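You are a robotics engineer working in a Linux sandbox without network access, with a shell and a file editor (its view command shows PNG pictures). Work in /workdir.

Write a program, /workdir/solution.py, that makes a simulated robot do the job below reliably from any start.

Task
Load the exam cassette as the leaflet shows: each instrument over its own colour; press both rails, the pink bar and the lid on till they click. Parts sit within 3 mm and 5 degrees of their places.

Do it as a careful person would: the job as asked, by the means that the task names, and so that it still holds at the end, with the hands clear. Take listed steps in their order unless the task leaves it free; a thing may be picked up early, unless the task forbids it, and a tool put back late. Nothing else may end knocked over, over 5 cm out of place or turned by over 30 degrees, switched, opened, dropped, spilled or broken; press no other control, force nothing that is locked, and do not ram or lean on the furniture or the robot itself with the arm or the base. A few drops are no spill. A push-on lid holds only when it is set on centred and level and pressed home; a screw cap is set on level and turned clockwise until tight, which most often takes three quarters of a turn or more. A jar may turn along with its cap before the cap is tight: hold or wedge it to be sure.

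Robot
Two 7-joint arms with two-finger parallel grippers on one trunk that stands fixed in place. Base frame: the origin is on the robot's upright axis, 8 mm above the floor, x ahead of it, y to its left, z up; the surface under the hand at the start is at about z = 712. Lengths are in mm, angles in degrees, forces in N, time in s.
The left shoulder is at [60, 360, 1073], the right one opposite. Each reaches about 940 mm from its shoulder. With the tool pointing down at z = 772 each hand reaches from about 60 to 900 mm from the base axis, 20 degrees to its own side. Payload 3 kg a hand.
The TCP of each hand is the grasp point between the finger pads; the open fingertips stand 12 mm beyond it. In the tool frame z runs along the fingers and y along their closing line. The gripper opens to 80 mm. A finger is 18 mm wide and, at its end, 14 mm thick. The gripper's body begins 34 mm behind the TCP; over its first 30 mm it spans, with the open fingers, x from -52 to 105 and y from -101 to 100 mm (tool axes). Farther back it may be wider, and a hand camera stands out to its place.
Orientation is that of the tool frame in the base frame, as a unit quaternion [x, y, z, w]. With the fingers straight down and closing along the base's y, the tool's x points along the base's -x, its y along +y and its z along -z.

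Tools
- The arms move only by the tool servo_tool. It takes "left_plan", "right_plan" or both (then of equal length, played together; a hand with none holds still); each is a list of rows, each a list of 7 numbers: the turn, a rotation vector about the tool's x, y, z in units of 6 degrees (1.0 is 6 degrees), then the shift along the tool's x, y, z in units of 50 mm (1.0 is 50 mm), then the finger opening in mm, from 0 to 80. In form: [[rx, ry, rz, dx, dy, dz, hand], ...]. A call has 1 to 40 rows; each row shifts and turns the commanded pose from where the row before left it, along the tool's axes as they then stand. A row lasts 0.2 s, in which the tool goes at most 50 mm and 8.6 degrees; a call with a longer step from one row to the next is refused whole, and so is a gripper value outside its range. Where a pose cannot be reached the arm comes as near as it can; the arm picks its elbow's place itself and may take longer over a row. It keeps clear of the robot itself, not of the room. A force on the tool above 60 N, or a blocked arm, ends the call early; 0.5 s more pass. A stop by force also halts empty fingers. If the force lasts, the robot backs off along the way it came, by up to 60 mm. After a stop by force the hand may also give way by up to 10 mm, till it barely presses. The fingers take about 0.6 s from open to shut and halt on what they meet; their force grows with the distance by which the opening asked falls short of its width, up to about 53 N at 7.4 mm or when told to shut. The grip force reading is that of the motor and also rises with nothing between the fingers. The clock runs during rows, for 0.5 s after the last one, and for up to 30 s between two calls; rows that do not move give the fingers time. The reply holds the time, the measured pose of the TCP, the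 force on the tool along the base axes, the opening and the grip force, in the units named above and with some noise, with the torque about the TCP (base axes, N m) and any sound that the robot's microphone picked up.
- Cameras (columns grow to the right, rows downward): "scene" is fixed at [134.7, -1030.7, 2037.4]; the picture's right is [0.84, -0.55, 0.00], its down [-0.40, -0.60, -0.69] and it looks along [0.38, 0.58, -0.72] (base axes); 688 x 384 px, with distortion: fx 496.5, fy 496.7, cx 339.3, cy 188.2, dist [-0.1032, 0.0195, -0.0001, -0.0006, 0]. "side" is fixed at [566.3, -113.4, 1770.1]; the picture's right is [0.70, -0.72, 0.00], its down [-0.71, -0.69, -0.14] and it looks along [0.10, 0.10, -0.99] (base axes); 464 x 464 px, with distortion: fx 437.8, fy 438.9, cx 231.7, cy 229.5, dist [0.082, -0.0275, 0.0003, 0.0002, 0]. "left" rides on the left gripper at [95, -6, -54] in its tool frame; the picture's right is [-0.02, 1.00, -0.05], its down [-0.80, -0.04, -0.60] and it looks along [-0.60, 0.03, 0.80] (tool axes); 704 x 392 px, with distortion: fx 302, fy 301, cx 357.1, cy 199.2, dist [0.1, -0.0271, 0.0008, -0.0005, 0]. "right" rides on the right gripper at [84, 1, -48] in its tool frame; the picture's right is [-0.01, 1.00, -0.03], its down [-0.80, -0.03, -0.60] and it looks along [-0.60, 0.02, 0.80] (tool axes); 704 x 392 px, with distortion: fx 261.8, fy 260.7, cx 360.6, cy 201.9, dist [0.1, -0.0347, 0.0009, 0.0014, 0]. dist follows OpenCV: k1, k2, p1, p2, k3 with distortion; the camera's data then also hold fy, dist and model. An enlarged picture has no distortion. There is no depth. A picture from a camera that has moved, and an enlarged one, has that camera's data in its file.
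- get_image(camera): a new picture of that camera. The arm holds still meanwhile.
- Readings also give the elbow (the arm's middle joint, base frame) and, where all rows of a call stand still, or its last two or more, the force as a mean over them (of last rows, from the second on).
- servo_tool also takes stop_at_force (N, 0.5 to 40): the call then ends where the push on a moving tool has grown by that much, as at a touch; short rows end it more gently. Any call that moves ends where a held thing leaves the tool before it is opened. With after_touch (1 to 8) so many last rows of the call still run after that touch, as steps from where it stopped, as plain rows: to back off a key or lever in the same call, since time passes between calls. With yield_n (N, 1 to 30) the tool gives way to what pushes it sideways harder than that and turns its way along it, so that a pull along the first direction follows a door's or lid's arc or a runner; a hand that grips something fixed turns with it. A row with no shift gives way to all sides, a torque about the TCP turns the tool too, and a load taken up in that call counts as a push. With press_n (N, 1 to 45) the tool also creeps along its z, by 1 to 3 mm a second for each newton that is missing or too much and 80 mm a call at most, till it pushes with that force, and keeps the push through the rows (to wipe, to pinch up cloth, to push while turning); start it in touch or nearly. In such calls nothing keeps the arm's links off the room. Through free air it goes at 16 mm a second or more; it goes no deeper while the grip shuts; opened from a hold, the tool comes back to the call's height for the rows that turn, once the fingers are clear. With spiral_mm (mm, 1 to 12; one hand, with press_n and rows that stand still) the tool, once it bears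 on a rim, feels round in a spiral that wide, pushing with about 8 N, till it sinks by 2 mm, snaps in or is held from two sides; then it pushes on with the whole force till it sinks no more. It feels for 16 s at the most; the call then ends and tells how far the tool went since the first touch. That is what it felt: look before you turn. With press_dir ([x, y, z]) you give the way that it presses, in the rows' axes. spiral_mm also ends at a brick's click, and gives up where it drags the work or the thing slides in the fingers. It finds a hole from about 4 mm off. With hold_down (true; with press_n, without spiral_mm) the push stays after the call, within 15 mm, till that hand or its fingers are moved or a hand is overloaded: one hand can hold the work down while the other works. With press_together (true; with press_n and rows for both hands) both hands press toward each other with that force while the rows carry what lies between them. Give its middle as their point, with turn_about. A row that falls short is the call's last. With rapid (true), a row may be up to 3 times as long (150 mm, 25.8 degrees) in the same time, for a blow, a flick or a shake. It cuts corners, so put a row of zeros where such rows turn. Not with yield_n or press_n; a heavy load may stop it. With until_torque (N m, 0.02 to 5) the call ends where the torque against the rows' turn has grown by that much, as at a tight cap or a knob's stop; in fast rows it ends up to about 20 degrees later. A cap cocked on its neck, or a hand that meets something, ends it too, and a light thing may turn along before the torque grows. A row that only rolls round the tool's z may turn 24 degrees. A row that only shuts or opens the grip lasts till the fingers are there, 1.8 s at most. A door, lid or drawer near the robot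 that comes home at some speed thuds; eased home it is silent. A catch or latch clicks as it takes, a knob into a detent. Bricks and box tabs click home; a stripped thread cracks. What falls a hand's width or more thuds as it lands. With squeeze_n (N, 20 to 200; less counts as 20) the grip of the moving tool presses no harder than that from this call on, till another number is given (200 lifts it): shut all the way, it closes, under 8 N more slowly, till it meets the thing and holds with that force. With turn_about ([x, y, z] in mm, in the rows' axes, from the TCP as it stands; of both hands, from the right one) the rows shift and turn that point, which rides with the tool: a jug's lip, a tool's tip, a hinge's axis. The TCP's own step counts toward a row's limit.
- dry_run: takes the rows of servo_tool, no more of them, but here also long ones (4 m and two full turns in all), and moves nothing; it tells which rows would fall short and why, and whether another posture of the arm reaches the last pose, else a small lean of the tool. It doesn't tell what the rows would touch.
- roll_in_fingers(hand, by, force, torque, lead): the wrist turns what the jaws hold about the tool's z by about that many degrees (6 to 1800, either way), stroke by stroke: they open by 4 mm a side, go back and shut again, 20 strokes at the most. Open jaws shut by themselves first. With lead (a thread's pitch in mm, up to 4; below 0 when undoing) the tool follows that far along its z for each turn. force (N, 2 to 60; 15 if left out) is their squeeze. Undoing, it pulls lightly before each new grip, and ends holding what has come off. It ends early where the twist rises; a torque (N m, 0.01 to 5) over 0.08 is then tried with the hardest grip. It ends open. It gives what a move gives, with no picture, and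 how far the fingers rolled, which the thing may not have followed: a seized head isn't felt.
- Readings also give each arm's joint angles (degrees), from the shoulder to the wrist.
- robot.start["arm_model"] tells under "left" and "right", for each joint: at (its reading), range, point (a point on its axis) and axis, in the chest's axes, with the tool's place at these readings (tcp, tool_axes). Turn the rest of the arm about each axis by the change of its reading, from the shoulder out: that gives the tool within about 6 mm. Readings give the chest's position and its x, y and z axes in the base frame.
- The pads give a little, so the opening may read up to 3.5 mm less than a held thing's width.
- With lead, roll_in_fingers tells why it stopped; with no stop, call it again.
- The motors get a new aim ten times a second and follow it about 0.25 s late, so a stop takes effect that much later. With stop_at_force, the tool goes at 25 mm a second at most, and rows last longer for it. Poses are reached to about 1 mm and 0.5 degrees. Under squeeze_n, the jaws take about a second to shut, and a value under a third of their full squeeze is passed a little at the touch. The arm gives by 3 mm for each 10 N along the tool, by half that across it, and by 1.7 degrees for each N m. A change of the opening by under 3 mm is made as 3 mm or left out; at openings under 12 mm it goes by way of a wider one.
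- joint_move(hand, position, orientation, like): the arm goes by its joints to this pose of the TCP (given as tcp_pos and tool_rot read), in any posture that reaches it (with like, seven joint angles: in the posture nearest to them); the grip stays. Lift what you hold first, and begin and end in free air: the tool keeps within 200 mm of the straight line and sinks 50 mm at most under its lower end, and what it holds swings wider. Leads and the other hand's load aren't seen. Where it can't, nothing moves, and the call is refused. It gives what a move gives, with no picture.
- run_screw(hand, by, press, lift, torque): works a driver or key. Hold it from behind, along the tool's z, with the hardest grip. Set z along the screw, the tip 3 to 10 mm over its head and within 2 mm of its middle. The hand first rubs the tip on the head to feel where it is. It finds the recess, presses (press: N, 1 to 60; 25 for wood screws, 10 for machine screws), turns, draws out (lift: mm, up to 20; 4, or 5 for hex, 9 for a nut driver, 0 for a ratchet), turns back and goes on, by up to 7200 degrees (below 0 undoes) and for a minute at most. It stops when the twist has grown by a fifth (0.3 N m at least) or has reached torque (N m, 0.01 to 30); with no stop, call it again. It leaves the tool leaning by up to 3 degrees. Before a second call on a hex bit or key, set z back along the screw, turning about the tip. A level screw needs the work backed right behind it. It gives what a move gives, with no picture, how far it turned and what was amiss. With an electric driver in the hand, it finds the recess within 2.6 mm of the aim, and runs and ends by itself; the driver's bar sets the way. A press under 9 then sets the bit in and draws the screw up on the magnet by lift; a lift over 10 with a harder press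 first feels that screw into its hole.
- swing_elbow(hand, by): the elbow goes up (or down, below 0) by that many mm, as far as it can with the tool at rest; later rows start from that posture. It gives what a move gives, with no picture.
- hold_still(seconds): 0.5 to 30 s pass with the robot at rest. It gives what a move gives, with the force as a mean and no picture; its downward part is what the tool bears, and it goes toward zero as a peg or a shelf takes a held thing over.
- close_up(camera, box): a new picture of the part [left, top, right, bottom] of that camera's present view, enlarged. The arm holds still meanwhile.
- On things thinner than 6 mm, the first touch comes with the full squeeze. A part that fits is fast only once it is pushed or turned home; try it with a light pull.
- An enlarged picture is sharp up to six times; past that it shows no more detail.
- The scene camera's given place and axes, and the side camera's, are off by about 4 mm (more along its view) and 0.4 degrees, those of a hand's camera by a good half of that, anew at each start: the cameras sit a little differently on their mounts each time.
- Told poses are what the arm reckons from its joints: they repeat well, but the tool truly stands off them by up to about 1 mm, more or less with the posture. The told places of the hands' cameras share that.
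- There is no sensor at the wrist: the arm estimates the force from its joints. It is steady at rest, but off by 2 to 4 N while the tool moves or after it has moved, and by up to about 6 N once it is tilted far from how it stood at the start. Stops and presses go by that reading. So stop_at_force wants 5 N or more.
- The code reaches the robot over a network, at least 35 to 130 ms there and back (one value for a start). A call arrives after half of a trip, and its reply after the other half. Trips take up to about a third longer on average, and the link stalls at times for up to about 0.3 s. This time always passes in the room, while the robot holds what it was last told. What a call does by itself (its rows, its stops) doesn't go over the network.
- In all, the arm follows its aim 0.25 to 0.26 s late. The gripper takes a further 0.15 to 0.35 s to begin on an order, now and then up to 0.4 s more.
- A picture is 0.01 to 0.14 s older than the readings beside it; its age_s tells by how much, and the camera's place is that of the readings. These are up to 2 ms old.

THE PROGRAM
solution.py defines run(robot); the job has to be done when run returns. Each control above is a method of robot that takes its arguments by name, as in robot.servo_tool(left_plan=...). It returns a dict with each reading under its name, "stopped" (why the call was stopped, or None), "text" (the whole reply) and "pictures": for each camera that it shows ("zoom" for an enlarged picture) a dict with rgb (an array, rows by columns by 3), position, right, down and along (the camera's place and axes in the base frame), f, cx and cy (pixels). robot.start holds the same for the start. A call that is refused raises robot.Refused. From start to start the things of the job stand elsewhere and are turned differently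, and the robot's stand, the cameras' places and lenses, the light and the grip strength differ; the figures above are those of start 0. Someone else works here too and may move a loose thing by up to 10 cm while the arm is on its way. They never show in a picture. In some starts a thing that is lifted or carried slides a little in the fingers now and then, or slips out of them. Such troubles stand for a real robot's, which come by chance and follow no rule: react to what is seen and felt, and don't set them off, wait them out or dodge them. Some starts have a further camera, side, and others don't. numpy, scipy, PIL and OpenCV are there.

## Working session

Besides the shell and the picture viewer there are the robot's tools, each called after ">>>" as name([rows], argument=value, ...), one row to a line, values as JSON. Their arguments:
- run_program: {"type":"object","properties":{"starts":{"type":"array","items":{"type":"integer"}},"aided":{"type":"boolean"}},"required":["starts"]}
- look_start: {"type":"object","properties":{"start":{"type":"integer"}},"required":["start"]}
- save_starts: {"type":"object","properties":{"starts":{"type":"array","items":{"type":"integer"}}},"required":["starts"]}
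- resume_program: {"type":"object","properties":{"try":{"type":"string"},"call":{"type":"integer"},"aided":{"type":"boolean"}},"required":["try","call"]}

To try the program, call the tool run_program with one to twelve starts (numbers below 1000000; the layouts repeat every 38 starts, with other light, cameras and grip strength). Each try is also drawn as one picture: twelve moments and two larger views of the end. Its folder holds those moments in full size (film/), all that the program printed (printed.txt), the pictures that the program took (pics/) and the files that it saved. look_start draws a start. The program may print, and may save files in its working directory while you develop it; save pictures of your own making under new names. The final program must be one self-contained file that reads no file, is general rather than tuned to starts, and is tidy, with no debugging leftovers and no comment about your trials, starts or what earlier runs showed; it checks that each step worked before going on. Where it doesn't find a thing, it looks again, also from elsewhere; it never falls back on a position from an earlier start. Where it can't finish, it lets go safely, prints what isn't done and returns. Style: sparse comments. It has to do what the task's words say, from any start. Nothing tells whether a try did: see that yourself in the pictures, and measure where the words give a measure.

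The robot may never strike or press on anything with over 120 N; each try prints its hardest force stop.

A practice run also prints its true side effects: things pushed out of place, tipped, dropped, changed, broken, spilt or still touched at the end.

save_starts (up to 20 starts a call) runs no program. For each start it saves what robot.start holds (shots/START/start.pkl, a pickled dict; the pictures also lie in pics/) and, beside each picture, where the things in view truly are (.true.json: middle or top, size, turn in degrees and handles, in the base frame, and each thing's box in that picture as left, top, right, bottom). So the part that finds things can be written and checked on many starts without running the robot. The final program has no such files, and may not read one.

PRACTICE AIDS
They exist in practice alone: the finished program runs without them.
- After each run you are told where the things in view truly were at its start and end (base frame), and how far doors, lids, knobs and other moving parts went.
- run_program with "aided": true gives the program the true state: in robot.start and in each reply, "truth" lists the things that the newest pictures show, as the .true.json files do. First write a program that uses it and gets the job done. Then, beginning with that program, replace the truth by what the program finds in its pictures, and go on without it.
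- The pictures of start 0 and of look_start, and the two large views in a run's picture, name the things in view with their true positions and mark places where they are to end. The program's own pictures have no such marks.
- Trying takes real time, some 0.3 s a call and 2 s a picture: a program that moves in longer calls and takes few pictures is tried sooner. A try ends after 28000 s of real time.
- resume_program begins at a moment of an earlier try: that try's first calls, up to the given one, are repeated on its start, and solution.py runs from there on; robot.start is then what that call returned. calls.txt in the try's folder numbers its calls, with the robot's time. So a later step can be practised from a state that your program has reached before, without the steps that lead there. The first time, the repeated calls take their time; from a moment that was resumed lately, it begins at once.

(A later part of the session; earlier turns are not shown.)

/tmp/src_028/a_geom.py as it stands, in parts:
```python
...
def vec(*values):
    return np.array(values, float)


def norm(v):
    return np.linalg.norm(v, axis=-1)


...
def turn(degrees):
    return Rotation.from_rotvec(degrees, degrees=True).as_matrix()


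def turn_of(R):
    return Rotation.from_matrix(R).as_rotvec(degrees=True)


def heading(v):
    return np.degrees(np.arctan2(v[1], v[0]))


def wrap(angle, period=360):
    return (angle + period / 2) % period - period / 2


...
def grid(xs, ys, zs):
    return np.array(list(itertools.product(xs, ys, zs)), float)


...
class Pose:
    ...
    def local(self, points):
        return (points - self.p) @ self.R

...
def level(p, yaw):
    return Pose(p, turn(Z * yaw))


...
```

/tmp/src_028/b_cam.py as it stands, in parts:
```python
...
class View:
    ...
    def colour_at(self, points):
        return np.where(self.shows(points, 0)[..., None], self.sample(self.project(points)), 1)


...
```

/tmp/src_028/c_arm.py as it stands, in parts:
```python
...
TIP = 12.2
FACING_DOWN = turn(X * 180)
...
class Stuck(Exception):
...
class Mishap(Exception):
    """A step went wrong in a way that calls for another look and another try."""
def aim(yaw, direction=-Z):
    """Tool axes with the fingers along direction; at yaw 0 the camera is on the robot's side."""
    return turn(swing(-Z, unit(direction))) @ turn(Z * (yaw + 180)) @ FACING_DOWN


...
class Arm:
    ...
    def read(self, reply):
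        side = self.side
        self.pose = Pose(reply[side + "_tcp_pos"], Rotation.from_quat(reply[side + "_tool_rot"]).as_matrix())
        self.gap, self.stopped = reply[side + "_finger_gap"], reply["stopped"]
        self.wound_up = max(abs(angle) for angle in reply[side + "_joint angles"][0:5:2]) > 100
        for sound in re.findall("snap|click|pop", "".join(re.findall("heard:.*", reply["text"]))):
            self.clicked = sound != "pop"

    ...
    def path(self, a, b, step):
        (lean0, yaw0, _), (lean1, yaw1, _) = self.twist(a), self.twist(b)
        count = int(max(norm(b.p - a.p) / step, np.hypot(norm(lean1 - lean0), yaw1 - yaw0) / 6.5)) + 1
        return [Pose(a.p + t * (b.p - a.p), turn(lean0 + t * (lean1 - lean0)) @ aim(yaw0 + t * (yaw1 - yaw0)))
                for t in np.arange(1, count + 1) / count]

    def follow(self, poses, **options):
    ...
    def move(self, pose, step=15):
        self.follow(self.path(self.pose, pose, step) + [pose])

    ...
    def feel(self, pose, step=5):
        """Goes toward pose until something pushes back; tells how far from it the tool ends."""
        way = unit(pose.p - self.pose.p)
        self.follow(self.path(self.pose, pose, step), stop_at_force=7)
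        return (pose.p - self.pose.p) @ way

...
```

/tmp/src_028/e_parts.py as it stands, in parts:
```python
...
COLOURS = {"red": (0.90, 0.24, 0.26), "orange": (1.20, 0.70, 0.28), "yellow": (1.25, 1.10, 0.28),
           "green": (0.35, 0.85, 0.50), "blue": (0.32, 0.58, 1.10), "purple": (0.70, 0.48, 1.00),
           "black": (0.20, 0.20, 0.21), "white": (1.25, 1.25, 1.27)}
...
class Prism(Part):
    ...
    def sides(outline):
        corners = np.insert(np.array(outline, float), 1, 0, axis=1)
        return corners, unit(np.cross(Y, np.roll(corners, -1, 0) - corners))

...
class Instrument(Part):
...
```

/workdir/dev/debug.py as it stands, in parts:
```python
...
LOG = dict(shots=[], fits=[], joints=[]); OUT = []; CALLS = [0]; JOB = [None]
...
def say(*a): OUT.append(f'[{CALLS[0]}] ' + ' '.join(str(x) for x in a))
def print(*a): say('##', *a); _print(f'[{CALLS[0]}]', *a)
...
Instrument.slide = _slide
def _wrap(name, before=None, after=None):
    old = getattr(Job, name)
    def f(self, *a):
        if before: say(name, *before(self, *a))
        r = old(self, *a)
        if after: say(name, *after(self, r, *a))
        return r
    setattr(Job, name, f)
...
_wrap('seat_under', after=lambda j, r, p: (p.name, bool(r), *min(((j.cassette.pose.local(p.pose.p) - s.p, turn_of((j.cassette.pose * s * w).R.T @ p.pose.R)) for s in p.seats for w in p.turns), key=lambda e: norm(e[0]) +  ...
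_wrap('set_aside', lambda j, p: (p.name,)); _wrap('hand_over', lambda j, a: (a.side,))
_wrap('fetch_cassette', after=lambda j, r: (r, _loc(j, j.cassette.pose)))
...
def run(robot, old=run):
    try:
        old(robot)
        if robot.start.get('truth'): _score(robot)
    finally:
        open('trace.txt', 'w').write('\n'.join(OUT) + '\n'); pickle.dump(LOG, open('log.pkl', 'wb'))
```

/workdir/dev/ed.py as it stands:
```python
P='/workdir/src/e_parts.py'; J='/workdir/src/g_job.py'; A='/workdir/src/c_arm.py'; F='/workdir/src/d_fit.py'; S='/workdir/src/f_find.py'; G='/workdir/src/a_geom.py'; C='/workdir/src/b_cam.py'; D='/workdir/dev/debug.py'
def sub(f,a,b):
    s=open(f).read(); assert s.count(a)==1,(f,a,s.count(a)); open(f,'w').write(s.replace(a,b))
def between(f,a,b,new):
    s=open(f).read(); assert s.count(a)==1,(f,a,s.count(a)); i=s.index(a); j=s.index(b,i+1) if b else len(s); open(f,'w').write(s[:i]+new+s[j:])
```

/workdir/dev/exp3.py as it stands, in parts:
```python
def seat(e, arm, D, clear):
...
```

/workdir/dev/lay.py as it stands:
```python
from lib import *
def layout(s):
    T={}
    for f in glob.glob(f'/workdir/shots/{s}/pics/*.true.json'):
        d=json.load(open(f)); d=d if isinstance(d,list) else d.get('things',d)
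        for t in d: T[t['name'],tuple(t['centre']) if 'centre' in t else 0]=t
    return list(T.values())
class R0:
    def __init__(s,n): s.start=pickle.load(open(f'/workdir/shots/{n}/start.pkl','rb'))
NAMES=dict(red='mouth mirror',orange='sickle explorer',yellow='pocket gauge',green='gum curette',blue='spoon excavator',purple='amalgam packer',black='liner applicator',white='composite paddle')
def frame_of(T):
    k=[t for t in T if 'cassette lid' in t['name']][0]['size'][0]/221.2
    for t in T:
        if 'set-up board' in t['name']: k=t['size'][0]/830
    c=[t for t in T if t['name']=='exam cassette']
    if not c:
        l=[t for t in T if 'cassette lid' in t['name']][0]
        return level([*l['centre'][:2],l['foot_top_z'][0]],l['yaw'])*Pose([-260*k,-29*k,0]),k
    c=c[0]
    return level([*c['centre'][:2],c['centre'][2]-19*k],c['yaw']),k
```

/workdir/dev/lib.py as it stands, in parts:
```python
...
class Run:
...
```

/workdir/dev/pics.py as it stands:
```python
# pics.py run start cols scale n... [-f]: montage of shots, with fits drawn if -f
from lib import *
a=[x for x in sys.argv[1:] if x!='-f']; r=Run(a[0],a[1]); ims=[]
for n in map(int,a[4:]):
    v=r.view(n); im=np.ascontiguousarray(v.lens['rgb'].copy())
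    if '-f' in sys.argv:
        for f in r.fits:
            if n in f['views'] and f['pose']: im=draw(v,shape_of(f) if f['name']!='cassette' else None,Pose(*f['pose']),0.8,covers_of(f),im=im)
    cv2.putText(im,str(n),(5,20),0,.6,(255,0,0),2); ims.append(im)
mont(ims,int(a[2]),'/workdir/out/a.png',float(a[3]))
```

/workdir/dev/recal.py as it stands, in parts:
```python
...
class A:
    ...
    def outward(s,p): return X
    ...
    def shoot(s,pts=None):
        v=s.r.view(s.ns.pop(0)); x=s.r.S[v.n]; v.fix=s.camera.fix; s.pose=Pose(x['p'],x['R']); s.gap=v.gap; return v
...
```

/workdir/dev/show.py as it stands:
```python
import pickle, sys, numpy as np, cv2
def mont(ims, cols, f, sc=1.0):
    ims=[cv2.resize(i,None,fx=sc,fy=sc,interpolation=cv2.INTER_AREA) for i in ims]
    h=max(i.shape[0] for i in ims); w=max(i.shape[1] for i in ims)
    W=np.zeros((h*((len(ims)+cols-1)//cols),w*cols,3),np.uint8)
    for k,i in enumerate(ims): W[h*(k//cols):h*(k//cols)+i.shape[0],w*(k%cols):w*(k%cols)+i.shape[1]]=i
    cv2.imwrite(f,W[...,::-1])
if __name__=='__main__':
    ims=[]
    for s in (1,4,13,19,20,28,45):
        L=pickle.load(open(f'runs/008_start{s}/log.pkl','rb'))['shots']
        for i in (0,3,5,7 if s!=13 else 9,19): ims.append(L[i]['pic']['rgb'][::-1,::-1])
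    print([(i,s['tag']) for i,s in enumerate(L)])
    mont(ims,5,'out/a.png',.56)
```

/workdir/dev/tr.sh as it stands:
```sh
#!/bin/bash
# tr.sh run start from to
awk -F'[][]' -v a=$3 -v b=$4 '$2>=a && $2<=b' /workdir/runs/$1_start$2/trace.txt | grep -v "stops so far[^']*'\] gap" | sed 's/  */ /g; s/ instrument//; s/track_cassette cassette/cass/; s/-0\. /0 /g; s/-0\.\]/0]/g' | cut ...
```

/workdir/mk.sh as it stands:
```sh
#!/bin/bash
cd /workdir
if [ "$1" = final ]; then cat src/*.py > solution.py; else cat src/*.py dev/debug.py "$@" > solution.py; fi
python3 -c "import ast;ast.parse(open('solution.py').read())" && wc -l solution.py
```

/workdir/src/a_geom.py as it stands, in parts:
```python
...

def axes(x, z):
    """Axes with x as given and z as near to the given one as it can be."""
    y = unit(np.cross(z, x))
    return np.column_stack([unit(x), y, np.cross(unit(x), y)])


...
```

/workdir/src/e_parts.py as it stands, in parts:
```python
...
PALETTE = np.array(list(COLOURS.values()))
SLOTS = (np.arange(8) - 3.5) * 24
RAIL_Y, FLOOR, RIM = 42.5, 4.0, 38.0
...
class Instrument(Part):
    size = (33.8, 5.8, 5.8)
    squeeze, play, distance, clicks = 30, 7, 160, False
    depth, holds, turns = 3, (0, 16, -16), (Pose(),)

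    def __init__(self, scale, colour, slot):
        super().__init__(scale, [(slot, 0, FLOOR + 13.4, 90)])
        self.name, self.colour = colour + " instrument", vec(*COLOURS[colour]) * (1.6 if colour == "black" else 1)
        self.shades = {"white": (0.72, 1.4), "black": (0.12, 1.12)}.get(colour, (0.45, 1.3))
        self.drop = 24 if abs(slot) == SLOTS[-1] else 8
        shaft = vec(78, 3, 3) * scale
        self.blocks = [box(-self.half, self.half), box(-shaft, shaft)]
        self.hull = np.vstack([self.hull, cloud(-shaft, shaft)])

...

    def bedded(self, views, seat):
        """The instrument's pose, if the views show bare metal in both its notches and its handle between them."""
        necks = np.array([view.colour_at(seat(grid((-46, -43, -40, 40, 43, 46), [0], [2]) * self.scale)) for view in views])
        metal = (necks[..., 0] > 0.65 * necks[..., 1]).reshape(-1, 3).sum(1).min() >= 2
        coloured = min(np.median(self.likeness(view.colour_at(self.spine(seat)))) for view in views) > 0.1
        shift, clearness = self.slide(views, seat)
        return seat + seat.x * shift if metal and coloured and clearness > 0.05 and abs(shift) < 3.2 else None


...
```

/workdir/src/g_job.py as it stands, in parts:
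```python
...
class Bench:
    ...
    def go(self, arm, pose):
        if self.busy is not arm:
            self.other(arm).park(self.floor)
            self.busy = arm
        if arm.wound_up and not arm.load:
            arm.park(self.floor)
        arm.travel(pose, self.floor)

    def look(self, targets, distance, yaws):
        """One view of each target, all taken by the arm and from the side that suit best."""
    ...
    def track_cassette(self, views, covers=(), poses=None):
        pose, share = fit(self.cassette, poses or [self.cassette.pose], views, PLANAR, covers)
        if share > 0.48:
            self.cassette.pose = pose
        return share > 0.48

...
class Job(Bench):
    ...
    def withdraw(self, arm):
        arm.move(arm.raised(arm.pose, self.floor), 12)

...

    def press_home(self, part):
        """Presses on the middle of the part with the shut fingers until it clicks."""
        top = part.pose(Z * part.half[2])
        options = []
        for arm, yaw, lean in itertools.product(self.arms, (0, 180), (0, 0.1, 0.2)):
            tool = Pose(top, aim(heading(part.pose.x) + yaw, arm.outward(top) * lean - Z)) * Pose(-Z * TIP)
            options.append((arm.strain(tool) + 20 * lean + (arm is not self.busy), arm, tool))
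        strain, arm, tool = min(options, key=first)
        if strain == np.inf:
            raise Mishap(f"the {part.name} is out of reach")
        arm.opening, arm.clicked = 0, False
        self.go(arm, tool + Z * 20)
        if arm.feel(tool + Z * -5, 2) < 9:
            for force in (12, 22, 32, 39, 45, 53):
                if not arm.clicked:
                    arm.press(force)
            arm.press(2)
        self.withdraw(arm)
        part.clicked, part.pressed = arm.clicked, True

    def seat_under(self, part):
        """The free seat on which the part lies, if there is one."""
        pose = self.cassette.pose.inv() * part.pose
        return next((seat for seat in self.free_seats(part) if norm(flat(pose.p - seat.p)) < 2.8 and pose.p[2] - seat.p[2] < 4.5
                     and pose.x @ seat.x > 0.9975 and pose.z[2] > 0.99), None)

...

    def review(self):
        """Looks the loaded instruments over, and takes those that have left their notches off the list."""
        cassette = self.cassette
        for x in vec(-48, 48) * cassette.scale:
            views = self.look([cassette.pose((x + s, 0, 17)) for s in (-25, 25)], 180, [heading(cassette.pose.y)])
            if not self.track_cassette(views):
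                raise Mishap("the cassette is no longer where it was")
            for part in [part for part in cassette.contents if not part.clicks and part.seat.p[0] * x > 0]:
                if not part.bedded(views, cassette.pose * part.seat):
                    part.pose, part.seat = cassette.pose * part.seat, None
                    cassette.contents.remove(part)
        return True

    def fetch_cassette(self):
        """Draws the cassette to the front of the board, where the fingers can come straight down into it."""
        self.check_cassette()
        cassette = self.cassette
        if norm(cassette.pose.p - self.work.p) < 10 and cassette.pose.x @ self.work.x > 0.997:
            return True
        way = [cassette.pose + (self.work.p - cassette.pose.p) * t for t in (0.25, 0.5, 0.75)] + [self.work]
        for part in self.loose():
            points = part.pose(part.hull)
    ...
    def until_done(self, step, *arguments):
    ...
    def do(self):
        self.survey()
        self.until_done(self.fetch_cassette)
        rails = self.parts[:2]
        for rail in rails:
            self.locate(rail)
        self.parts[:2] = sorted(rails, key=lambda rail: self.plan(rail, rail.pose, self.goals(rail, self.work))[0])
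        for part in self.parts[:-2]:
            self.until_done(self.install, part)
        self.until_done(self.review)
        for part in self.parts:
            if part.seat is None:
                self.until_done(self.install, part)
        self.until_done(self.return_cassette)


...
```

```bash
cd /workdir/dev; export OMP_NUM_THREADS=1; python3 - <<'E'
from ed import *
sub(G,'''def axes(x, z):''','''def ring(x, y, radius):
    return [(x - radius * np.cos(a), y + radius * np.sin(a)) for a in np.linspace(0, 2 * np.pi, 17)]


def axes(x, z):''')
sub(P,'''SLOTS = (np''','''WORKING_ENDS = {"red": (1.6, ring(74.8, 0, 8.7)),
                "orange": (2.1, [(66.5, 0), (72, -2.9), (78.3, -1.8), (78.9, 3)]),
                "yellow": (2.1, [(67.5, 0), (78.3, -3.8)]),
                "green": (2.1, [(63.3, 0), (69.9, 1.9), (77.5, -2.7)]),
                "blue": (2.1, [(64.5, 0), (70.6, -3), (76.6, -0.2), *ring(76.6, -0.2, 1.1)]),
                "purple": (2.1, [(65.2, 0), (70.7, 2.6), (75.2, -3), *ring(75.2, -3, 1.1)]),
                "black": (2.1, [(69.2, 0), (76.5, -3), *ring(76.5, -3, 1.1)]),
                "white": (1.2, [(66, 0), (66, 2), (79, 2), (79, -2), (66, -2), (66, 0)])}
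SLOTS = (np''')
sub(P,'''    depth, holds, turns = 3, (0, 16, -16), (Pose(),)
''','''    depth, holds, turns, rubs = 3, (0, 16, -16), (Pose(),), 0
''')
sub(P,'''        shaft = vec(78, 3, 3) * scale
''','''        self.wire, outline = WORKING_ENDS[colour]
        self.end = np.insert(vec((56, 0), *outline), 2, 0, axis=1) * scale
        self.period = 180 if colour in ("red", "white") else 360
        shaft = vec(78, 3, 3) * scale
''')
sub(P,'''    def bedded(self''','''    def roll(self, views, pose):
        """How far about its axis from pose the views show the working end turned, and how clearly they do."""
        rolls, scores = np.arange(0, self.period, 5), 0
        for view in views:
            eye = pose.local(view.pose.p)
            plane = axes(X, eye)
            xs, ys = np.arange(57, 88, 1 / 8), np.arange(-13, 13, 1 / 8)
            tile = view.colour_at(pose(xs[:, None] * X + ys[:, None, None] * plane[:, 1]))
            detail = np.tanh(norm(cv2.GaussianBlur(tile, (0, 0), 1) - cv2.GaussianBlur(tile, (0, 0), 2.2)) / 0.05)
            detail = cv2.morphologyEx(detail, cv2.MORPH_CLOSE, np.ones((10, 1)))
            matches = []
            for roll in rolls:
                rays = (self.end @ turn(X * -roll) - eye) @ plane
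                points = (eye @ plane - rays * (eye @ plane)[2] / rays[:, 2:])[:, :2] - (60, -10)
                drawn = cv2.polylines(np.zeros((160, 200), np.uint8), [np.int32(points * 128)], False, 255,
                                      round(self.wire * 8), cv2.LINE_AA, 4)
                matches.append(cv2.matchTemplate(detail, np.float32(drawn), cv2.TM_CCOEFF_NORMED).max(0))
            scores = scores + np.array(matches) / len(views)
        return wrap(rolls[scores.max(1).argmax()], self.period), scores.max()

    def bedded(self''')
between(J,'''    def press_home(self, part):''','''        if arm.feel(tool + Z * -5, 2) < 9:''','''    def touch(self, part, yaw, opening):
        """Sets the fingertips on the middle of the part; gives the arm and whether they got there."""
        top = part.pose(Z * part.half[2])
        options = []
        for arm, half, lean in itertools.product(self.arms, (0, 180), (0, 0.1, 0.2)):
            tool = Pose(top, aim(yaw + half, arm.outward(top) * lean - Z)) * Pose(-Z * TIP)
            options.append((arm.strain(tool) + 20 * lean + (arm is not self.busy), arm, tool))
        strain, arm, tool = min(options, key=first)
        if strain == np.inf:
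            raise Mishap(f"the {part.name} is out of reach")
        arm.opening, arm.clicked = opening, False
        self.go(arm, tool + Z * 20)
        return arm, arm.feel(tool + Z * -5, 2) < 9

    def press_home(self, part):
        """Presses on the part with the shut fingers until it clicks."""
        arm, there = self.touch(part, heading(part.pose.x), 0)
''')
sub(J,'''        if arm.feel(tool + Z * -5, 2) < 9:
            for force''','''        if there:
            for force''')
sub(J,'''    def seat_under(self, part):''','''    def rub(self, part, stroke):
        """Strokes the top of a handle lightly, which rolls or slides it in its notches."""
        part.rubs += 1
        arm, there = self.touch(part, heading(part.pose.y), 28, -stroke / 2)
        if there:
            arm.follow([arm.pose] * 2 + arm.path(arm.pose, arm.pose + stroke, 1), press_n=4)
        self.withdraw(arm)

    def seat_under(self, part):''')
sub(J,'''yaw, opening):
        """Sets''','''yaw, opening, aside=0):
        """Sets''')
sub(J,'''        top = part.pose(Z * part.half[2])
''','''        top = part.pose(Z * part.half[2]) + aside
''')
between(J,'''    def review(self):''','''    def fetch_cassette''','''    def rolls(self, instruments):
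        """How far the loaded instruments have rolled, going by their working ends as seen from two sides."""
        middle = np.mean([part.pose(part.end[1]) for part in instruments], 0)
        views = []
        for aside in (-100, 100):
            self.look([middle + self.cassette.pose.x * aside], 160, [heading(self.cassette.pose.y)])
            views.append([self.busy.shoot(part.pose(grid((56, 89), (-13, 13), [0]))) for part in instruments])
        found = [part.roll(pair, part.pose) for part, pair in zip(instruments, zip(*views))]
        return [roll if clearness > 0.5 and abs(roll) > 20 else 0 for roll, clearness in found]

    def review(self, x):
        """Looks the instruments round x over: strays go off the list, and those that lie askew are put right."""
        cassette = self.cassette
        views = self.look([cassette.pose((x + s, 0, 17)) for s in (-25, 25)], 180, [heading(cassette.pose.y)])
        if not self.track_cassette(views):
            raise Mishap("the cassette is no longer where it was")
        bedded, fine = [], True
        for part in [part for part in cassette.contents if not part.clicks and part.seat.p[0] * x > 0]:
            pose = part.bedded(views, cassette.pose * part.seat)
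            part.pose = pose or cassette.pose * part.seat
            if pose:
                bedded.append(part)
            else:
                part.seat = None
                cassette.contents.remove(part)
        for part, roll in zip(bedded, self.rolls(bedded) if bedded else ()):
            back = part.pose.local(cassette.pose(part.seat.p))[0]
            if part.rubs < 3 and (roll or abs(back) > 1.8):
                across = np.radians(np.clip(roll, -100, 100)) * part.half[1] + np.sign(roll)
                self.rub(part, part.pose.y * across if roll else part.pose.x * (back + np.sign(back) / 2))
                fine = False
        return fine

''')
sub(J,'''        self.until_done(self.review)
''','''        for x in vec(48, -48) * self.cassette.scale:
            self.until_done(self.review, x)
''')
sub(D,'''def _wrap(name''','''def _roll(self, views, pose, old=Instrument.roll):
    r = old(self, views, pose); j = JOB[0]; C = j.cassette.pose; tr = ''
    if TRUTH:
        n = 'mirror explorer gauge curette excavator packer applicator paddle'.split()[list(COLOURS).index(self.name.split()[0])]
        rails = [t['centre'] for t in TRUTH if 'rail' in t['name']]; me = [t['centre'] for t in TRUTH if n in t['name']]
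        if me and len(rails) == 2: tr = f'true {(vec(*me[0]) - np.mean(rails, 0)) @ C.y - 10.9 * self.scale * (n == "mirror"):.1f}'
    say('  roll', self.name, [v.n for v in views], f'{r[0]:.0f} {r[1]:.2f} shift {C.local(pose.p)[1]:.1f}', tr)
    LOG['fits'].append(dict(who='tip', name=self.name, views=[v.n for v in views], e=1, pose=(pose.p, pose.R), k=self.scale, roll=r)); return r
Instrument.roll = _roll
TRUTH = []
def _wrap(name''')
sub(D,'''_wrap('set_aside',''','''_wrap('rub', lambda j, p, s: (p.name, s @ p.pose.R))
_wrap('set_aside',''')
sub(D,'''    try:
        old(robot)''','''    get = robot.get_image
    def get_image(**kw):
        r = get(**kw)
        if r.get('truth') and sys._getframe(5).f_code.co_name == 'review': TRUTH[:] = r['truth']
        return r
    robot.get_image = get_image
    try:
        old(robot)''')
E
cat > x_rub.py <<'E'
def _install(self, part, old=Job.install):
    r = old(self, part)
    if r and not part.clicks:
        self.rolls([part])
        if part is self.parts[9]:
            for g in (self.parts[6:10], self.parts[2:6]): self.rolls(g)
            for p, a in zip(self.parts[2:10], (5.5, -5.5, 10, -10, 0, 5.5, -5.5, 5.5)):
                self.rub(p, p.pose.y * a if a else p.pose.x * 3); p.rubs = 0
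    if part is self.parts[10]: raise Stuck('experiment over')
    return r
Job.install = _install
E
cd ..; ./mk.sh dev/x_rub.py
```

```text
1659 solution.py
```

>>> run_program(starts=[143,145], aided=true)

```text
start 143: the program ran to its end; ended at 853 s after 583 calls; force stops 0; side effects: none; picture: runs/034_start143/film.png
truly, at the start (base frame, mm): mouth mirror middle [778.0, -47.0, 734.0], turned -96.0 degrees; sickle explorer middle [781.0, 84.0, 734.0], turned -96.0 degrees; pocket gauge middle [761.0, -110.0, 734.0], turned -96.0 degrees; gum curette middle [777.0, 52.0, 734.0], turned -96.0 degrees; spoon excavator middle [774.0, 19.0, 734.0], turned -96.0 degrees; amalgam packer middle [764.0, -78.0, 734.0], turned -96.0 degrees; liner applicator middle [784.0, 117.0, 734.0], turned 84.0 degrees; composite paddle middle [771.0, -13.0, 734.0], turned -96.0 degrees; notched rail middle [563.0, -504.0, 730.0], turned 88.0 degrees; notched rail middle [623.0, -520.0, 730.0], turned -96.0 degrees; hold-down bar middle [599.0, -170.0, 726.0], turned -110.0 degrees; slotted cassette lid middle [762.0, -534.0, 735.0], turned -96.0 degrees; cassette set-up board middle [735.0, -263.0, 726.0], turned -96.0 degrees; exam cassette middle [760.0, -266.0, 740.0], turned -96.0 degrees
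truly, at the end (base frame, mm): mouth mirror middle [648.0, -171.0, 738.0], turned -97.0 degrees; sickle explorer middle [637.0, -195.0, 738.0], turned -97.0 degrees; pocket gauge middle [634.0, -217.0, 738.0], turned -97.0 degrees; gum curette middle [630.0, -242.0, 738.0], turned -97.0 degrees; spoon excavator middle [628.0, -264.0, 738.0], turned -97.0 degrees; amalgam packer middle [626.0, -288.0, 738.0], turned -97.0 degrees; liner applicator middle [621.0, -312.0, 738.0], turned 83.0 degrees; composite paddle middle [620.0, -335.0, 738.0], turned -97.0 degrees; notched rail middle [587.0, -248.0, 734.0], turned 83.0 degrees; notched rail middle [671.0, -258.0, 734.0], turned -97.0 degrees; hold-down bar middle [629.0, -253.0, 751.0], turned -97.0 degrees; slotted cassette lid middle [762.0, -534.0, 735.0], turned -96.0 degrees; exam cassette middle [629.0, -253.0, 740.0], turned -97.0 degrees; cassette set-up board middle [735.0, -263.0, 726.0], turned -96.0 degrees
[575] Stopped: experiment over. Not done: pink bar, lid.

start 145: the program ran to its end; ended at 908 s after 579 calls; force stops 0; side effects: none; picture: runs/034_start145/film.png
truly, at the start (base frame, mm): mouth mirror middle [776.0, 185.0, 751.0], turned -82.0 degrees; sickle explorer middle [751.0, 280.0, 751.0], turned 98.0 degrees; pocket gauge middle [775.0, 120.0, 751.0], turned -82.0 degrees; gum curette middle [742.0, 344.0, 751.0], turned -82.0 degrees; spoon excavator middle [756.0, 248.0, 751.0], turned -82.0 degrees; amalgam packer middle [770.0, 152.0, 751.0], turned -82.0 degrees; liner applicator middle [746.0, 312.0, 751.0], turned 98.0 degrees; composite paddle middle [761.0, 216.0, 751.0], turned -82.0 degrees; notched rail middle [696.0, -402.0, 744.0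], turned 104.0 degrees; notched rail middle [742.0, -308.0, 747.0], turned -82.0 degrees; hold-down bar middle [615.0, 59.0, 743.0], turned -72.0 degrees; slotted cassette lid middle [880.0, -288.0, 752.0], turned -82.0 degrees; cassette set-up board middle [788.0, -34.0, 743.0], turned -82.0 degrees; exam cassette middle [812.0, -30.0, 756.0], turned -82.0 degrees
truly, at the end (base frame, mm): mouth mirror middle [686.0, 34.0, 755.0], turned -81.0 degrees; sickle explorer middle [678.0, 8.0, 755.0], turned 99.0 degrees; pocket gauge middle [683.0, -14.0, 755.0], turned -81.0 degrees; gum curette middle [684.0, -38.0, 755.0], turned -81.0 degrees; spoon excavator middle [688.0, -61.0, 755.0], turned -81.0 degrees; amalgam packer middle [693.0, -84.0, 755.0], turned -81.0 degrees; liner applicator middle [696.0, -108.0, 755.0], turned 99.0 degrees; composite paddle middle [698.0, -131.0, 755.0], turned -81.0 degrees; notched rail middle [645.0, -56.0, 751.0], turned 98.0 degrees; notched rail middle [727.0, -43.0, 751.0], turned -81.0 degrees; hold-down bar middle [686.0, -50.0, 768.0], turned -82.0 degrees; slotted cassette lid middle [880.0, -288.0, 752.0], turned -82.0 degrees
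[571] Stopped: experiment over. Not done: pink bar, lid.
```

```bash
cd /workdir; for s in 143 145; do grep -E "  roll|\] rub|feel .* touch" runs/034_start$s/trace.txt | sed -E 's/^\[[0-9]+\] +//; s/ instrument//; s/\[[0-9]+, [0-9]+\] //; s/roll (...)[a-z]*/\1/; s/shift /s/; s/true /t/; s/feel (.)[a-z]* touch ([-0-9.]+).*/f\1\2/; s/ +/ /g' | tr '\n' '|' ; echo; echo; done
```

```text
red 45 0.76 s-0.8 |ora 0 0.89 s0.8 |yel 0 0.89 s1.0 |gre -5 0.86 s0.2 |blu 0 0.90 s-0.7 |pur -5 0.84 s0.7 |bla 0 0.84 s-0.5 |whi 0 0.69 s1.2 |blu 0 0.88 s-0.4 |pur -5 0.85 s0.8 |bla 0 0.84 s-0.1 |whi 0 0.74 s1.2 |red 40 0.75 s-1.0 |ora 0 0.83 s0.7 |yel 0 0.88 s0.8 |gre -5 0.91 s0.1 |rub red [-0. 5.5 0. ]|fr5.1|rub orange [ 0. -5.5 0. ]|fr4.9|rub yellow [ 0. 10. 0.]|fr5.3|rub green [ 0. -10. 0.]|fr4.9|rub blue [3. 0. 0.]|fr5.1|rub purple [-0. 5.5 -0. ]|fr5.2|rub black [ 0. -5.5 -0. ]|fr5.0|rub white [-0. 5.5 -0. ]|fr5.2|blu 0 0.88 s2.3 t2.4|pur -5 0.83 s1.0 t1.2|bla 0 0.82 s-1.0 t-1.0|whi -5 0.73 s0.7 t0.7|rub blue [-2.8 -0. 0. ]|fr5.1|blu -5 0.87 s-0.2 t-0.7|pur 0 0.83 s1.0 t1.1|bla 0 0.84 s-1.0 t-1.0|whi 0 0.72 s0.7 t0.7|red 45 0.75 s-1.0 t-1.6|ora 0 0.85 s0.8 t1.1|yel 0 0.87 s1.2 t0.7|gre 0 0.91 s-0.0 t-0.3|rub red [ 0. 5.5 -0. ]|fr5.0|red 45 0.75 s-1.0 t-0.6|ora 0 0.84 s0.7 t1.1|yel 0 0.87 s1.2 t0.7|gre 0 0.90 s0.0 t-0.3|rub red [ 0. 5.5 -0. ]|fr5.1|red 40 0.75 s-1.0 t-1.6|ora 0 0.84 s0.7 t1.1|yel 0 0.87 s1.2 t0.7|gre 0 0.90 s-0.0 t-0.3|rub red [ 0. 5. -0.]|fr5.2|red 45 0.75 s-1.5 t-1.6|ora 0 0.83 s0.7 t1.1|yel 0 0.87 s1.2 t0.7|gre -5 0.90 s-0.0 t-0.3|

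fr5.5|fl5.5|red 0 0.68 s1.0 |ora 0 0.83 s-0.3 |yel 5 0.90 s0.8 |gre 0 0.90 s1.0 |blu 0 0.92 s0.2 |pur -5 0.85 s0.5 |bla 0 0.90 s1.3 |whi 0 0.72 s-0.8 |blu 0 0.92 s0.1 |pur -5 0.85 s0.5 |bla 0 0.90 s1.2 |whi -10 0.77 s-0.8 |red 0 0.74 s1.2 |ora 0 0.83 s0.3 |yel 5 0.89 s1.1 |gre 0 0.89 s1.6 |rub red [-0. 5.5 -0. ]|fr4.5|rub orange [-0. -5.5 -0. ]|fr4.7|rub yellow [ 0. 10. -0.]|fr4.3|rub green [ 0. -10. -0.]|fr4.4|rub blue [ 3. 0. -0.]|fr4.4|rub purple [-0. 5.5 0. ]|fr4.4|rub black [-0. -5.5 -0. ]|fr4.5|rub white [-0. 5.5 -0. ]|fr4.5|blu 0 0.92 s2.3 t2.2|pur -5 0.85 s1.3 t1.8|bla 0 0.90 s1.5 t1.2|whi 0 0.76 s-0.2 t-0.2|rub blue [-2.8 0. -0. ]|fr4.4|blu 5 0.92 s0.5 t0.3|pur 0 0.85 s1.3 t1.8|bla 0 0.90 s1.5 t1.2|whi 0 0.77 s-0.2 t-0.2|red 0 0.70 s1.5 t1.5|ora 0 0.83 s0.0 t0.5|yel 0 0.89 s1.8 t2.2|gre 5 0.90 s2.5 t2.7|rub green [-3. 0. -0.]|fr4.6|red 0 0.72 s1.5 t1.6|ora 0 0.85 s0.0 t0.6|yel 0 0.87 s1.7 t2.3|gre 0 0.89 s-0.3 t-0.3|
```

```bash
cd /workdir; n=$(grep "rub red" runs/034_start143/trace.txt | sed -n 2p | sed -E 's/^\[([0-9]+).*/\1/'); dev/tr.sh 034 143 $n $((n+9)) 260 | grep -v "roll\|slide"; sed -n "$((n+1)),$((n+6))p" runs/034_start143/calls.txt | cut -c1-250; cd dev; python3 - $n <<'E'
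from lib import *
r=Run('034',143); n=int(sys.argv[1])
for j in r.L['joints']:
    if n<j[0]<n+6: print(j[0],j[3].round(1),j[5])
E
```

```text
[495] rub red [ 0. 5.5 0 ]
[497] feel right touch 5.0 STOP [-0.1 0.4 5. ]
[503] fit cass [501, 503] 0.71 x1 [ 0.1 0.1 0 ] [0 0. 0.]
496 743.2 s servo_tool
497 746.3 s servo_tool
498 748.4 s servo_tool
499 749.8 s servo_tool
500 754.5 s servo_tool
501 754.6 s get_image
496 [ 636.1 -174.3  775.8] [1.2, -0.6, 0.9]
497 [ 637.6 -173.1  756.1] [-0.2, 0.1, 2.2]
498 [ 638.1 -168.   756. ] [-0.4, -1.9, 4.0]
499 [ 638.3 -167.8  782.2] [1.1, 0.1, -0.9]
500 [ 636.1 -175.3  840.8] [1.0, 0.5, -0.2]
```

```bash
cd /workdir/dev; export OMP_NUM_THREADS=1; python3 - <<'E'
from ed import *
between(J,'''    def touch(self, part, yaw''','''            options.append((arm.strain(tool) + 20 * lean''','''    def touch(self, part, face, opening):
        """Sets the fingertips on face, a pose on top of the part; gives the arm and whether they got there."""
        face = level(part.pose(Z * part.half[2]), heading(part.pose.x)) * face
        options = []
        for arm, yaw, lean in itertools.product(self.arms, (0, 180), (0, 0.1, 0.2)):
            tool = Pose(face.p, aim(heading(face.x) + yaw, arm.outward(face.p) * lean - face.z)) * Pose(-Z * TIP)
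''')
sub(J,'''self.touch(part, heading(part.pose.x), 0)''','''self.touch(part, Pose(), 0)''')
between(J,'''    def rub(self, part, stroke):''','''    def seat_under''','''    def shove(self, part, distance):
        """Slides an instrument along its notches under the fingertips."""
        arm, there = self.touch(part, level(X * -distance / 2, 90), 28)
        if there:
            arm.follow([arm.pose] * 2 + arm.path(arm.pose, arm.pose + part.pose.x * distance, 1), press_n=4)
        self.withdraw(arm)

    def tumble(self, part, way):
        """Rolls an instrument onto its next facet, toward its y or -y, with the edge of the fingertips."""
        edge = Pose(Y * way * -1.5, turn(X * way * 8))
        arm, there = self.touch(part, edge * level(Y * way * 9, 90), 28)
        if there:
            arm.move(arm.pose + part.pose.y * way * 7 + Z * -1, 1)
        self.withdraw(arm)

''')
between(J,'''            if part.rubs < 3 and (roll''','''        return fine''','''            if part.nudges < 5 and (roll or abs(back) > 1.8):
                part.nudges, fine = part.nudges + 1, False
                if roll:
                    self.tumble(part, np.sign(part.seat.p[0] if part.outermost else roll))
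                else:
                    self.shove(part, back + np.sign(back) / 2)
''')
sub(P,'turns, rubs =','turns, nudges =')
sub(P,'''        self.drop = 24 if abs(slot) == SLOTS[-1] else 8
''','''        self.outermost = abs(slot) == SLOTS[-1]
        self.drop = 24 if self.outermost else 8
''')
sub(D,'''_wrap('rub', lambda j, p, s: (p.name, s @ p.pose.R))''','''_wrap('shove', lambda j, p, s: (p.name, round(s, 1))); _wrap('tumble', lambda j, p, s: (p.name, s))''')
E
cat > x_rub.py <<'E'
def _install(self, part, old=Job.install):
    if part is self.parts[10]: raise Stuck('experiment over')
    r = old(self, part)
    if r and part is self.parts[9]:
        for g in (self.parts[6:10], self.parts[2:6]): self.rolls(g)
        for p, a in zip(self.parts[2:10], (-1, -1, 0, 1, 0, 1, -1, 1)):
            if a: self.tumble(p, a)
    return r
Job.install = _install
E
cat > rolls.sh <<'E'
#!/bin/bash
for d in /workdir/runs/$1_start*; do echo -n "${d##*start}: "; grep -E "  roll|\] tumble|\] shove" $d/trace.txt | sed -E 's/^\[[0-9]+\] +//; s/ instrument//; s/\[[0-9]+, [0-9]+\] //; s/roll (...)[a-z]* ([-0-9]+) .*/\1\2/; s/tumble (...)[a-z]* (-?1).*/T\1\2/; s/shove (...)[a-z]* /S\1/' | tr '\n' ' ' ; echo; done
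E
chmod +x rolls.sh; cd ..; ./mk.sh dev/x_rub.py
```

```text
1667 solution.py
```

>>> run_program(starts=[147,150], aided=true)

```text
start 147: the program ran to its end; ended at 955 s after 589 calls; force stops 0; side effects: none; picture: runs/035_start147/film.png
truly, at the start (base frame, mm): mouth mirror middle [756.0, 139.0, 743.0], turned -80.0 degrees; sickle explorer middle [729.0, 233.0, 743.0], turned 100.0 degrees; pocket gauge middle [756.0, 73.0, 743.0], turned -80.0 degrees; gum curette middle [718.0, 297.0, 743.0], turned 100.0 degrees; spoon excavator middle [735.0, 201.0, 743.0], turned -80.0 degrees; amalgam packer middle [751.0, 105.0, 743.0], turned -80.0 degrees; liner applicator middle [724.0, 265.0, 743.0], turned 100.0 degrees; composite paddle middle [740.0, 169.0, 743.0], turned -80.0 degrees; notched rail middle [656.0, -360.0, 735.0], turned 101.0 degrees; notched rail middle [732.0, -358.0, 739.0], turned -80.0 degrees; hold-down bar middle [642.0, -171.0, 735.0], turned -79.0 degrees; slotted cassette lid middle [870.0, -335.0, 743.0], turned -80.0 degrees; cassette set-up board middle [772.0, -81.0, 735.0], turned -80.0 degrees; exam cassette middle [796.0, -77.0, 748.0], turned -80.0 degrees
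truly, at the end (base frame, mm): mouth mirror middle [665.0, -15.0, 747.0], turned -80.0 degrees; sickle explorer middle [658.0, -41.0, 747.0], turned 100.0 degrees; pocket gauge middle [662.0, -65.0, 747.0], turned -81.0 degrees; gum curette middle [666.0, -88.0, 747.0], turned 99.0 degrees; spoon excavator middle [671.0, -111.0, 747.0], turned -80.0 degrees; amalgam packer middle [674.0, -135.0, 747.0], turned -81.0 degrees; liner applicator middle [678.0, -158.0, 747.0], turned 99.0 degrees; composite paddle middle [681.0, -181.0, 747.0], turned 100.0 degrees; notched rail middle [627.0, -106.0, 743.0], turned 100.0 degrees; notched rail middle [710.0, -92.0, 743.0], turned -81.0 degrees; hold-down bar middle [589.0, 120.0, 735.0], turned -80.0 degrees; slotted cassette lid middle [870.0, -335.0, 743.0], turned -80.0 degrees
[581] Stopped: experiment over. Not done: pink bar, lid.

start 150: the program ran to its end; ended at 670 s after 437 calls; force stops 0; side effects: none; picture: runs/035_start150/film.png
truly, at the start (base frame, mm): mouth mirror middle [797.0, 145.0, 748.0], turned -95.0 degrees; sickle explorer middle [795.0, 240.0, 748.0], turned -95.0 degrees; pocket gauge middle [781.0, 83.0, 748.0], turned -95.0 degrees; gum curette middle [798.0, 271.0, 748.0], turned 85.0 degrees; spoon excavator middle [792.0, 208.0, 748.0], turned -95.0 degrees; amalgam packer middle [784.0, 115.0, 748.0], turned -95.0 degrees; liner applicator middle [800.0, 302.0, 748.0], turned 85.0 degrees; composite paddle middle [789.0, 177.0, 748.0], turned -95.0 degrees; notched rail middle [599.0, -286.0, 745.0], turned 84.0 degrees; notched rail middle [653.0, -312.0, 745.0], turned -95.0 degrees; hold-down bar middle [558.0, -175.0, 733.0], turned 89.0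 degrees; slotted cassette lid middle [788.0, -324.0, 749.0], turned -95.0 degrees; cassette set-up board middle [758.0, -64.0, 741.0], turned -95.0 degrees; exam cassette middle [782.0, -66.0, 754.0], turned -95.0 degrees
truly, at the end (base frame, mm): mouth mirror middle [669.0, 23.0, 752.0], turned -95.0 degrees; sickle explorer middle [658.0, 1.0, 752.0], turned -95.0 degrees; pocket gauge middle [655.0, -22.0, 752.0], turned -95.0 degrees; gum curette middle [654.0, -44.0, 752.0], turned 86.0 degrees; spoon excavator middle [653.0, -67.0, 752.0], turned -95.0 degrees; amalgam packer middle [650.0, -90.0, 752.0], turned -95.0 degrees; liner applicator middle [648.0, -112.0, 752.0], turned 85.0 degrees; composite paddle middle [647.0, -136.0, 752.0], turned -95.0 degrees; notched rail middle [612.0, -53.0, 748.0], turned 85.0 degrees; notched rail middle [693.0, -59.0, 748.0], turned -95.0 degrees; hold-down bar middle [636.0, 170.0, 741.0], turned 85.0 degrees; slotted cassette lid middle [788.0, -325.0, 749.0], turned -95.0 degrees
[46] Trying again: the pink bar is no longer where it was.
[429] Stopped: experiment over. Not done: pink bar, lid.
```

```bash
cd /workdir; dev/rolls.sh 035; python3 dev/rep.py 035 | grep -v "feel .* touch"
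```

```text
147: blu0 pur0 bla0 whi-5 red0 ora0 yel0 gre-5 Tred-1 Tora-1 Tgre1 Tpur1 Tbla-1 Twhi1 blu0 pur-45 bla30 whi-45 Tpur-1 Tbla1 Twhi1 blu0 pur0 bla0 whi-85 Twhi1 blu0 pur0 bla0 whi50 Twhi1 blu0 pur0 bla0 whi0 Swhi2.5 blu0 pur0 bla0 whi-5 red0 ora45 yel0 gre-45 Tora1 Tgre-1 red0 ora0 yel0 gre-45 Tgre-1 red0 ora0 yel0 gre0 
150: blu0 pur-5 bla0 whi0 red0 ora0 yel-5 gre-5 Tred-1 Tora-1 Tgre1 Tpur1 Tbla-1 Twhi1 blu0 pur0 bla0 whi-5 red0 ora0 yel-5 gre-5 
== 035_start147
   [193] fit inspect black instrument [191, 193] 0.38 x1 [-3. -1.7 0.9] [1.3 1.6 3.2]
   [267] fit inspect black instrument [265, 267] 0.17 x1 [-1.3 2.4 -0.9] [ 0.1 -0.4 1.2]
   [301] fit inspect black instrument [299, 301] 0.45 x7 [19.1 6.6 7.5] [ 3.4 -6. 96.6]
   [585] SCORE (534.8, 0, 'bar') (313.1, 0, 'paddle') yaw 1 unseen 0 home [266.2 30.1]
== 035_start150
   [46] fit pick pink bar [46] 0.00 x1 [0. 0. 0.] [0. 0. 0.]
   [46] ## Trying again: the pink bar is no longer where it was.
   [58] feel right pick 4.5 STOP [-0.1 0. 4.5]
   [62] fit check_hold pink bar [62] 0.97 x1 [-0.9 0.1 2.3] [-0. 1.7 0. ]
   [109] fit track_cassette cassette [107, 109] 0.90 x1 [ 0.4 -5.1 -0. ] [ 0. -0. -0.1]
   [433] SCORE (517.9, 0, 'bar') (303.3, 0, 'applicator') yaw 1 unseen 0 home [256.5 28.6]
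```

```bash
cd /workdir/dev; export OMP_NUM_THREADS=1; cat > tum.py <<'E'
from lib import *
for st in sys.argv[2:]:
    r=Run(sys.argv[1],st); J={j[0]:j for j in r.L['joints']}; T=open(r.dir+'/trace.txt').read().split('\n')
    for i,l in enumerate(T):
        if '] tumble' in l:
            n=int(re.match(r'\[(\d+)',next(x for x in T[i:] if 'feel' in x))[1]); f=[f for f in r.fits if f['who']=='tip' and f['name']==' '.join(l.split()[2:4]) and f['views'][0]<n][-1]; P=Pose(*f['pose']); w=float(l.split()[-1])
            e=lambda j:min(P.local(Pose(j[3],j[4])(grid((-9,9),(-27,27),[TIP]))),key=lambda p:p[2]).round(1)
            print(st,l.split()[2][:3],w,J[n][1][0],*[f'{e(J[m])} {(vec(*J[m][5])@P.R).round(1)[1:]}' for m in range(n,n+3) if e(J[m])[2]<12],'lean',turn_of(P.R.T@J[n][4]@FACING_DOWN.T@turn(Z*-heading((P.R.T@J[n][4])[:,0])))[:2].round())
E
python3 tum.py 035 147 150 | sed 's/  */ /g'; grep -n "black" ../runs/035_start147/trace.txt | cut -c1-130 | head -8; python3 pics.py 035 147 3 0.65 191 193 265 267 299 301 -f
```

```text
147 red -1.0 r [-26.1 2.2 6.2] [0.6 3.1] [27.6 -4.4 5.6] [0.7 0.7] lean [-8. -0.]
147 ora -1.0 r [-26.5 1.7 6.1] [0.3 1.8] [-26.8 -5.2 4.2] [ 0.3 -0.3] lean [-8. -0.]
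147 gre 1.0 r [-25.8 -1.6 6.1] [0.6 1. ] [-27.2 5.4 5.3] [-0.1 1.1] lean [ 8. -0.]
147 pur 1.0 r [27.3 -1.5 6.2] [0.8 2.4] [26.8 5.6 4.8] [0. 0.7] lean [8. 0.]
147 bla -1.0 r [-26.8 2.8 6.2] [-0.9 1.7] [-27.2 -5. 5.3] [-0.7 0.2] lean [-8. -0.]
147 whi 1.0 r [-26.2 -0.8 6. ] [-1.1 1.6] [26.8 4.9 5. ] [0.8 0.7] lean [ 8. -0.]
147 pur -1.0 r [-26. 2.4 6.1] [0.5 0.3] [-26.4 -4.8 4.9] [-0.3 -0. ] lean [-8. -0.]
147 bla 1.0 r [27.8 -0.9 6.2] [-0.2 0.6] [26.7 5.6 5.1] [ 0.2 -1.6] lean [8. 0.]
147 whi 1.0 r [-25.9 -0.7 6.3] [0.3 0.5] [-26.6 5.6 5.2] [-0.8 0.3] lean [ 8. -0.]
147 whi 1.0 r [27.4 -1.7 6.3] [-0.3 1.3] [26.9 4.8 5.2] [0.1 1.1] lean [8. 0.]
147 whi 1.0 r [-26.1 -0.9 6.1] [-1.3 1.4] [-26.4 5.7 4.8] [ 0.2 -0.4] lean [ 8. -0.]
147 ora 1.0 r [-26.1 -1.8 6. ] [-0. 2.6] [27.4 4. 5.1] [-0.9 2. ] lean [ 8. -0.]
147 gre -1.0 r [-26.2 2.4 6.1] [0.9 2.5] [27.2 -4. 5.8] [0.9 1.5] lean [-8. -0.]
147 gre -1.0 r [-25.7 1.4 6.2] [-0. 1.] [-26.6 -5.1 4.8] [1.1 1.5] lean [-8. -0.]
150 red -1.0 r [-26.9 1.1 5.4] [-0.9 0.8] [-26.8 -5.6 4.7] [-1.2 1.6] lean [-8. -0.]
150 ora -1.0 r [-26.7 2.8 5.1] [-0.7 2.7] [-26.5 -5.7 4.3] [-1.1 0.5] lean [-8. -0.]
150 gre 1.0 r [-27.4 -1.3 5.4] [-0.4 -0.1] [-27.4 4.8 4.5] [-0.6 0.2] lean [ 8. -0.]
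150 pur 1.0 r [-26.8 -2. 5. ] [-1.3 0.9] [26.8 4.5 4.6] [-1. 1.2] lean [ 8. -0.]
150 bla -1.0 r [27.5 2.2 5.5] [-1. 0.7] [-26.4 -4.1 4.4] [-0.7 0.9] lean [-8. -0.]
150 whi 1.0 r [-27.4 -1.1 5.2] [0.1 2. ] [-27.3 4.7 4.8] [-0.1 0.8] lean [ 8. -0.]
13:      black instrument [-162.7   -5.7   12. ] yaw 89 tilt 0 
127:[193]   fit inspect black instrument [191, 193] 0.38 x1 [-3.  -1.7  0.9] [1.3 1.6 3.2]
180:[267]   fit inspect black instrument [265, 267] 0.17 x1 [-1.3  2.4 -0.9] [ 0.1 -0.4  1.2]
197:[301]   fit inspect black instrument [299, 301] 0.45 x7 [19.1  6.6  7.5] [ 3.4 -6.  96.6]
198:[321]   fit inspect black instrument [319, 321] 1.00 x1 [-5.4 -0.6  1.3] [-0.2 -0.4  1.2]
199:[321] seat_under black instrument False [-408.5  113.4   -3.9] [-0.  -0.4  0.2]
200:[321] pick black instrument [-348.7  -15.3   13.3] yaw 90 tilt 0 strain 0.4 left lean 14 yaw -170 at [-2.2  0.   8.9]
201:[323]   fit pick black instrument [323] 0.88 x1 [0.6 0.2 0. ] [-0.   0.   0.1]
```

View /workdir/out/a.png

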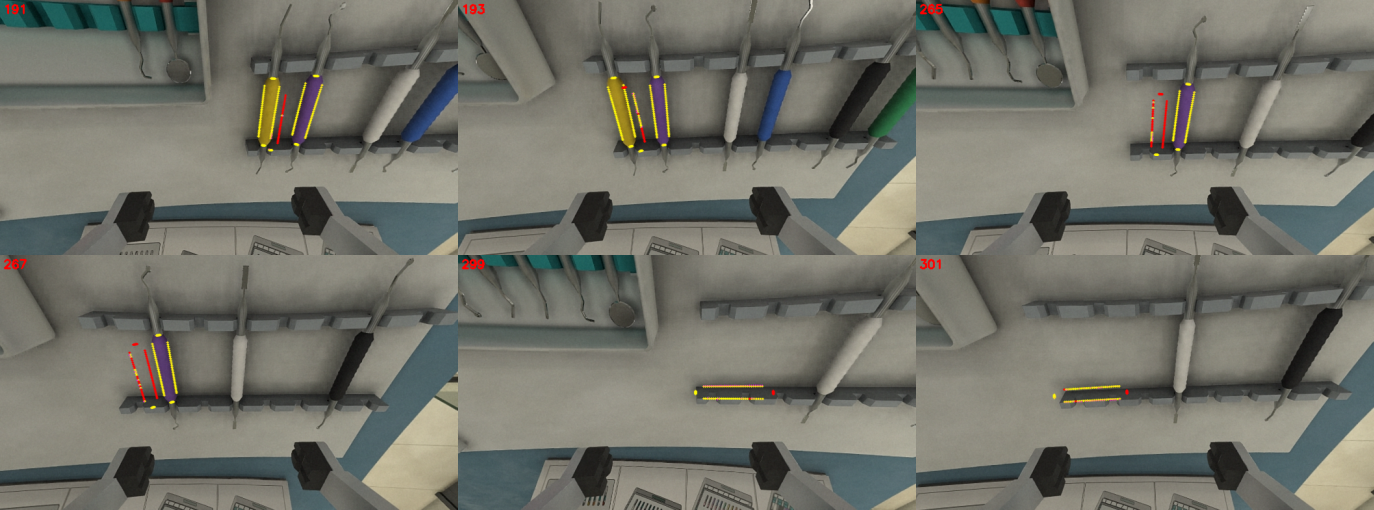

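```bash
cd /workdir/dev; export OMP_NUM_THREADS=1; python3 - <<'E'
from ed import *
sub(J,'turn(X * way * 8))','turn(X * way * 14))')
sub(J,'part.pose.y * way * 7 + Z * -1, 1)','part.pose.y * way * 8 + Z * -3.2, 1)')
E
cat resurvey.py; cd ..; ./mk.sh dev/x_rub.py
```

```text
# resurvey.py runs: repeats the survey on logged sweeps and compares with the truth of the layout
from lay import *
import time,re
for d in sorted(sum([glob.glob(f'/workdir/runs/{p}_start*') for p in sys.argv[1].split(',')],[])):
    run,st=d.split('/')[-1].split('_start'); r=Run(run,st); tr=open(d+'/trace.txt').read()
    n1=int(re.search(r'\[(\d+)\] survey',tr)[1]); n0=int(re.findall(r'\[(\d+)\] calibrate',tr)[-1])
    V=[r.view(n) for n in r.S if n0<n<=n1]; f=[f for f in r.fits if f['name']=='cassette'][0]
    j=Job(R0(int(st)%38)); j.find_cassette=lambda:j.adopt(Cassette(Pose(*f['starts'][0]),f['k'],np.arange(8))); j.sweep=lambda:V
    t=time.time(); j.survey(); T=layout(int(st)%38); bad=[]
    for p in j.parts:
        n=NAMES.get(p.name.split()[0],p.name.split()[-1]); e=min([norm(flat(vec(*t['centre'])-p.pose.p)) for t in T if n in t['name']],default=0) if p.pose else 999
        if e>25: bad.append((p.name,round(e)))
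    print(run,st,round(time.time()-t,1),bad,end=' | ')
1667 solution.py
```

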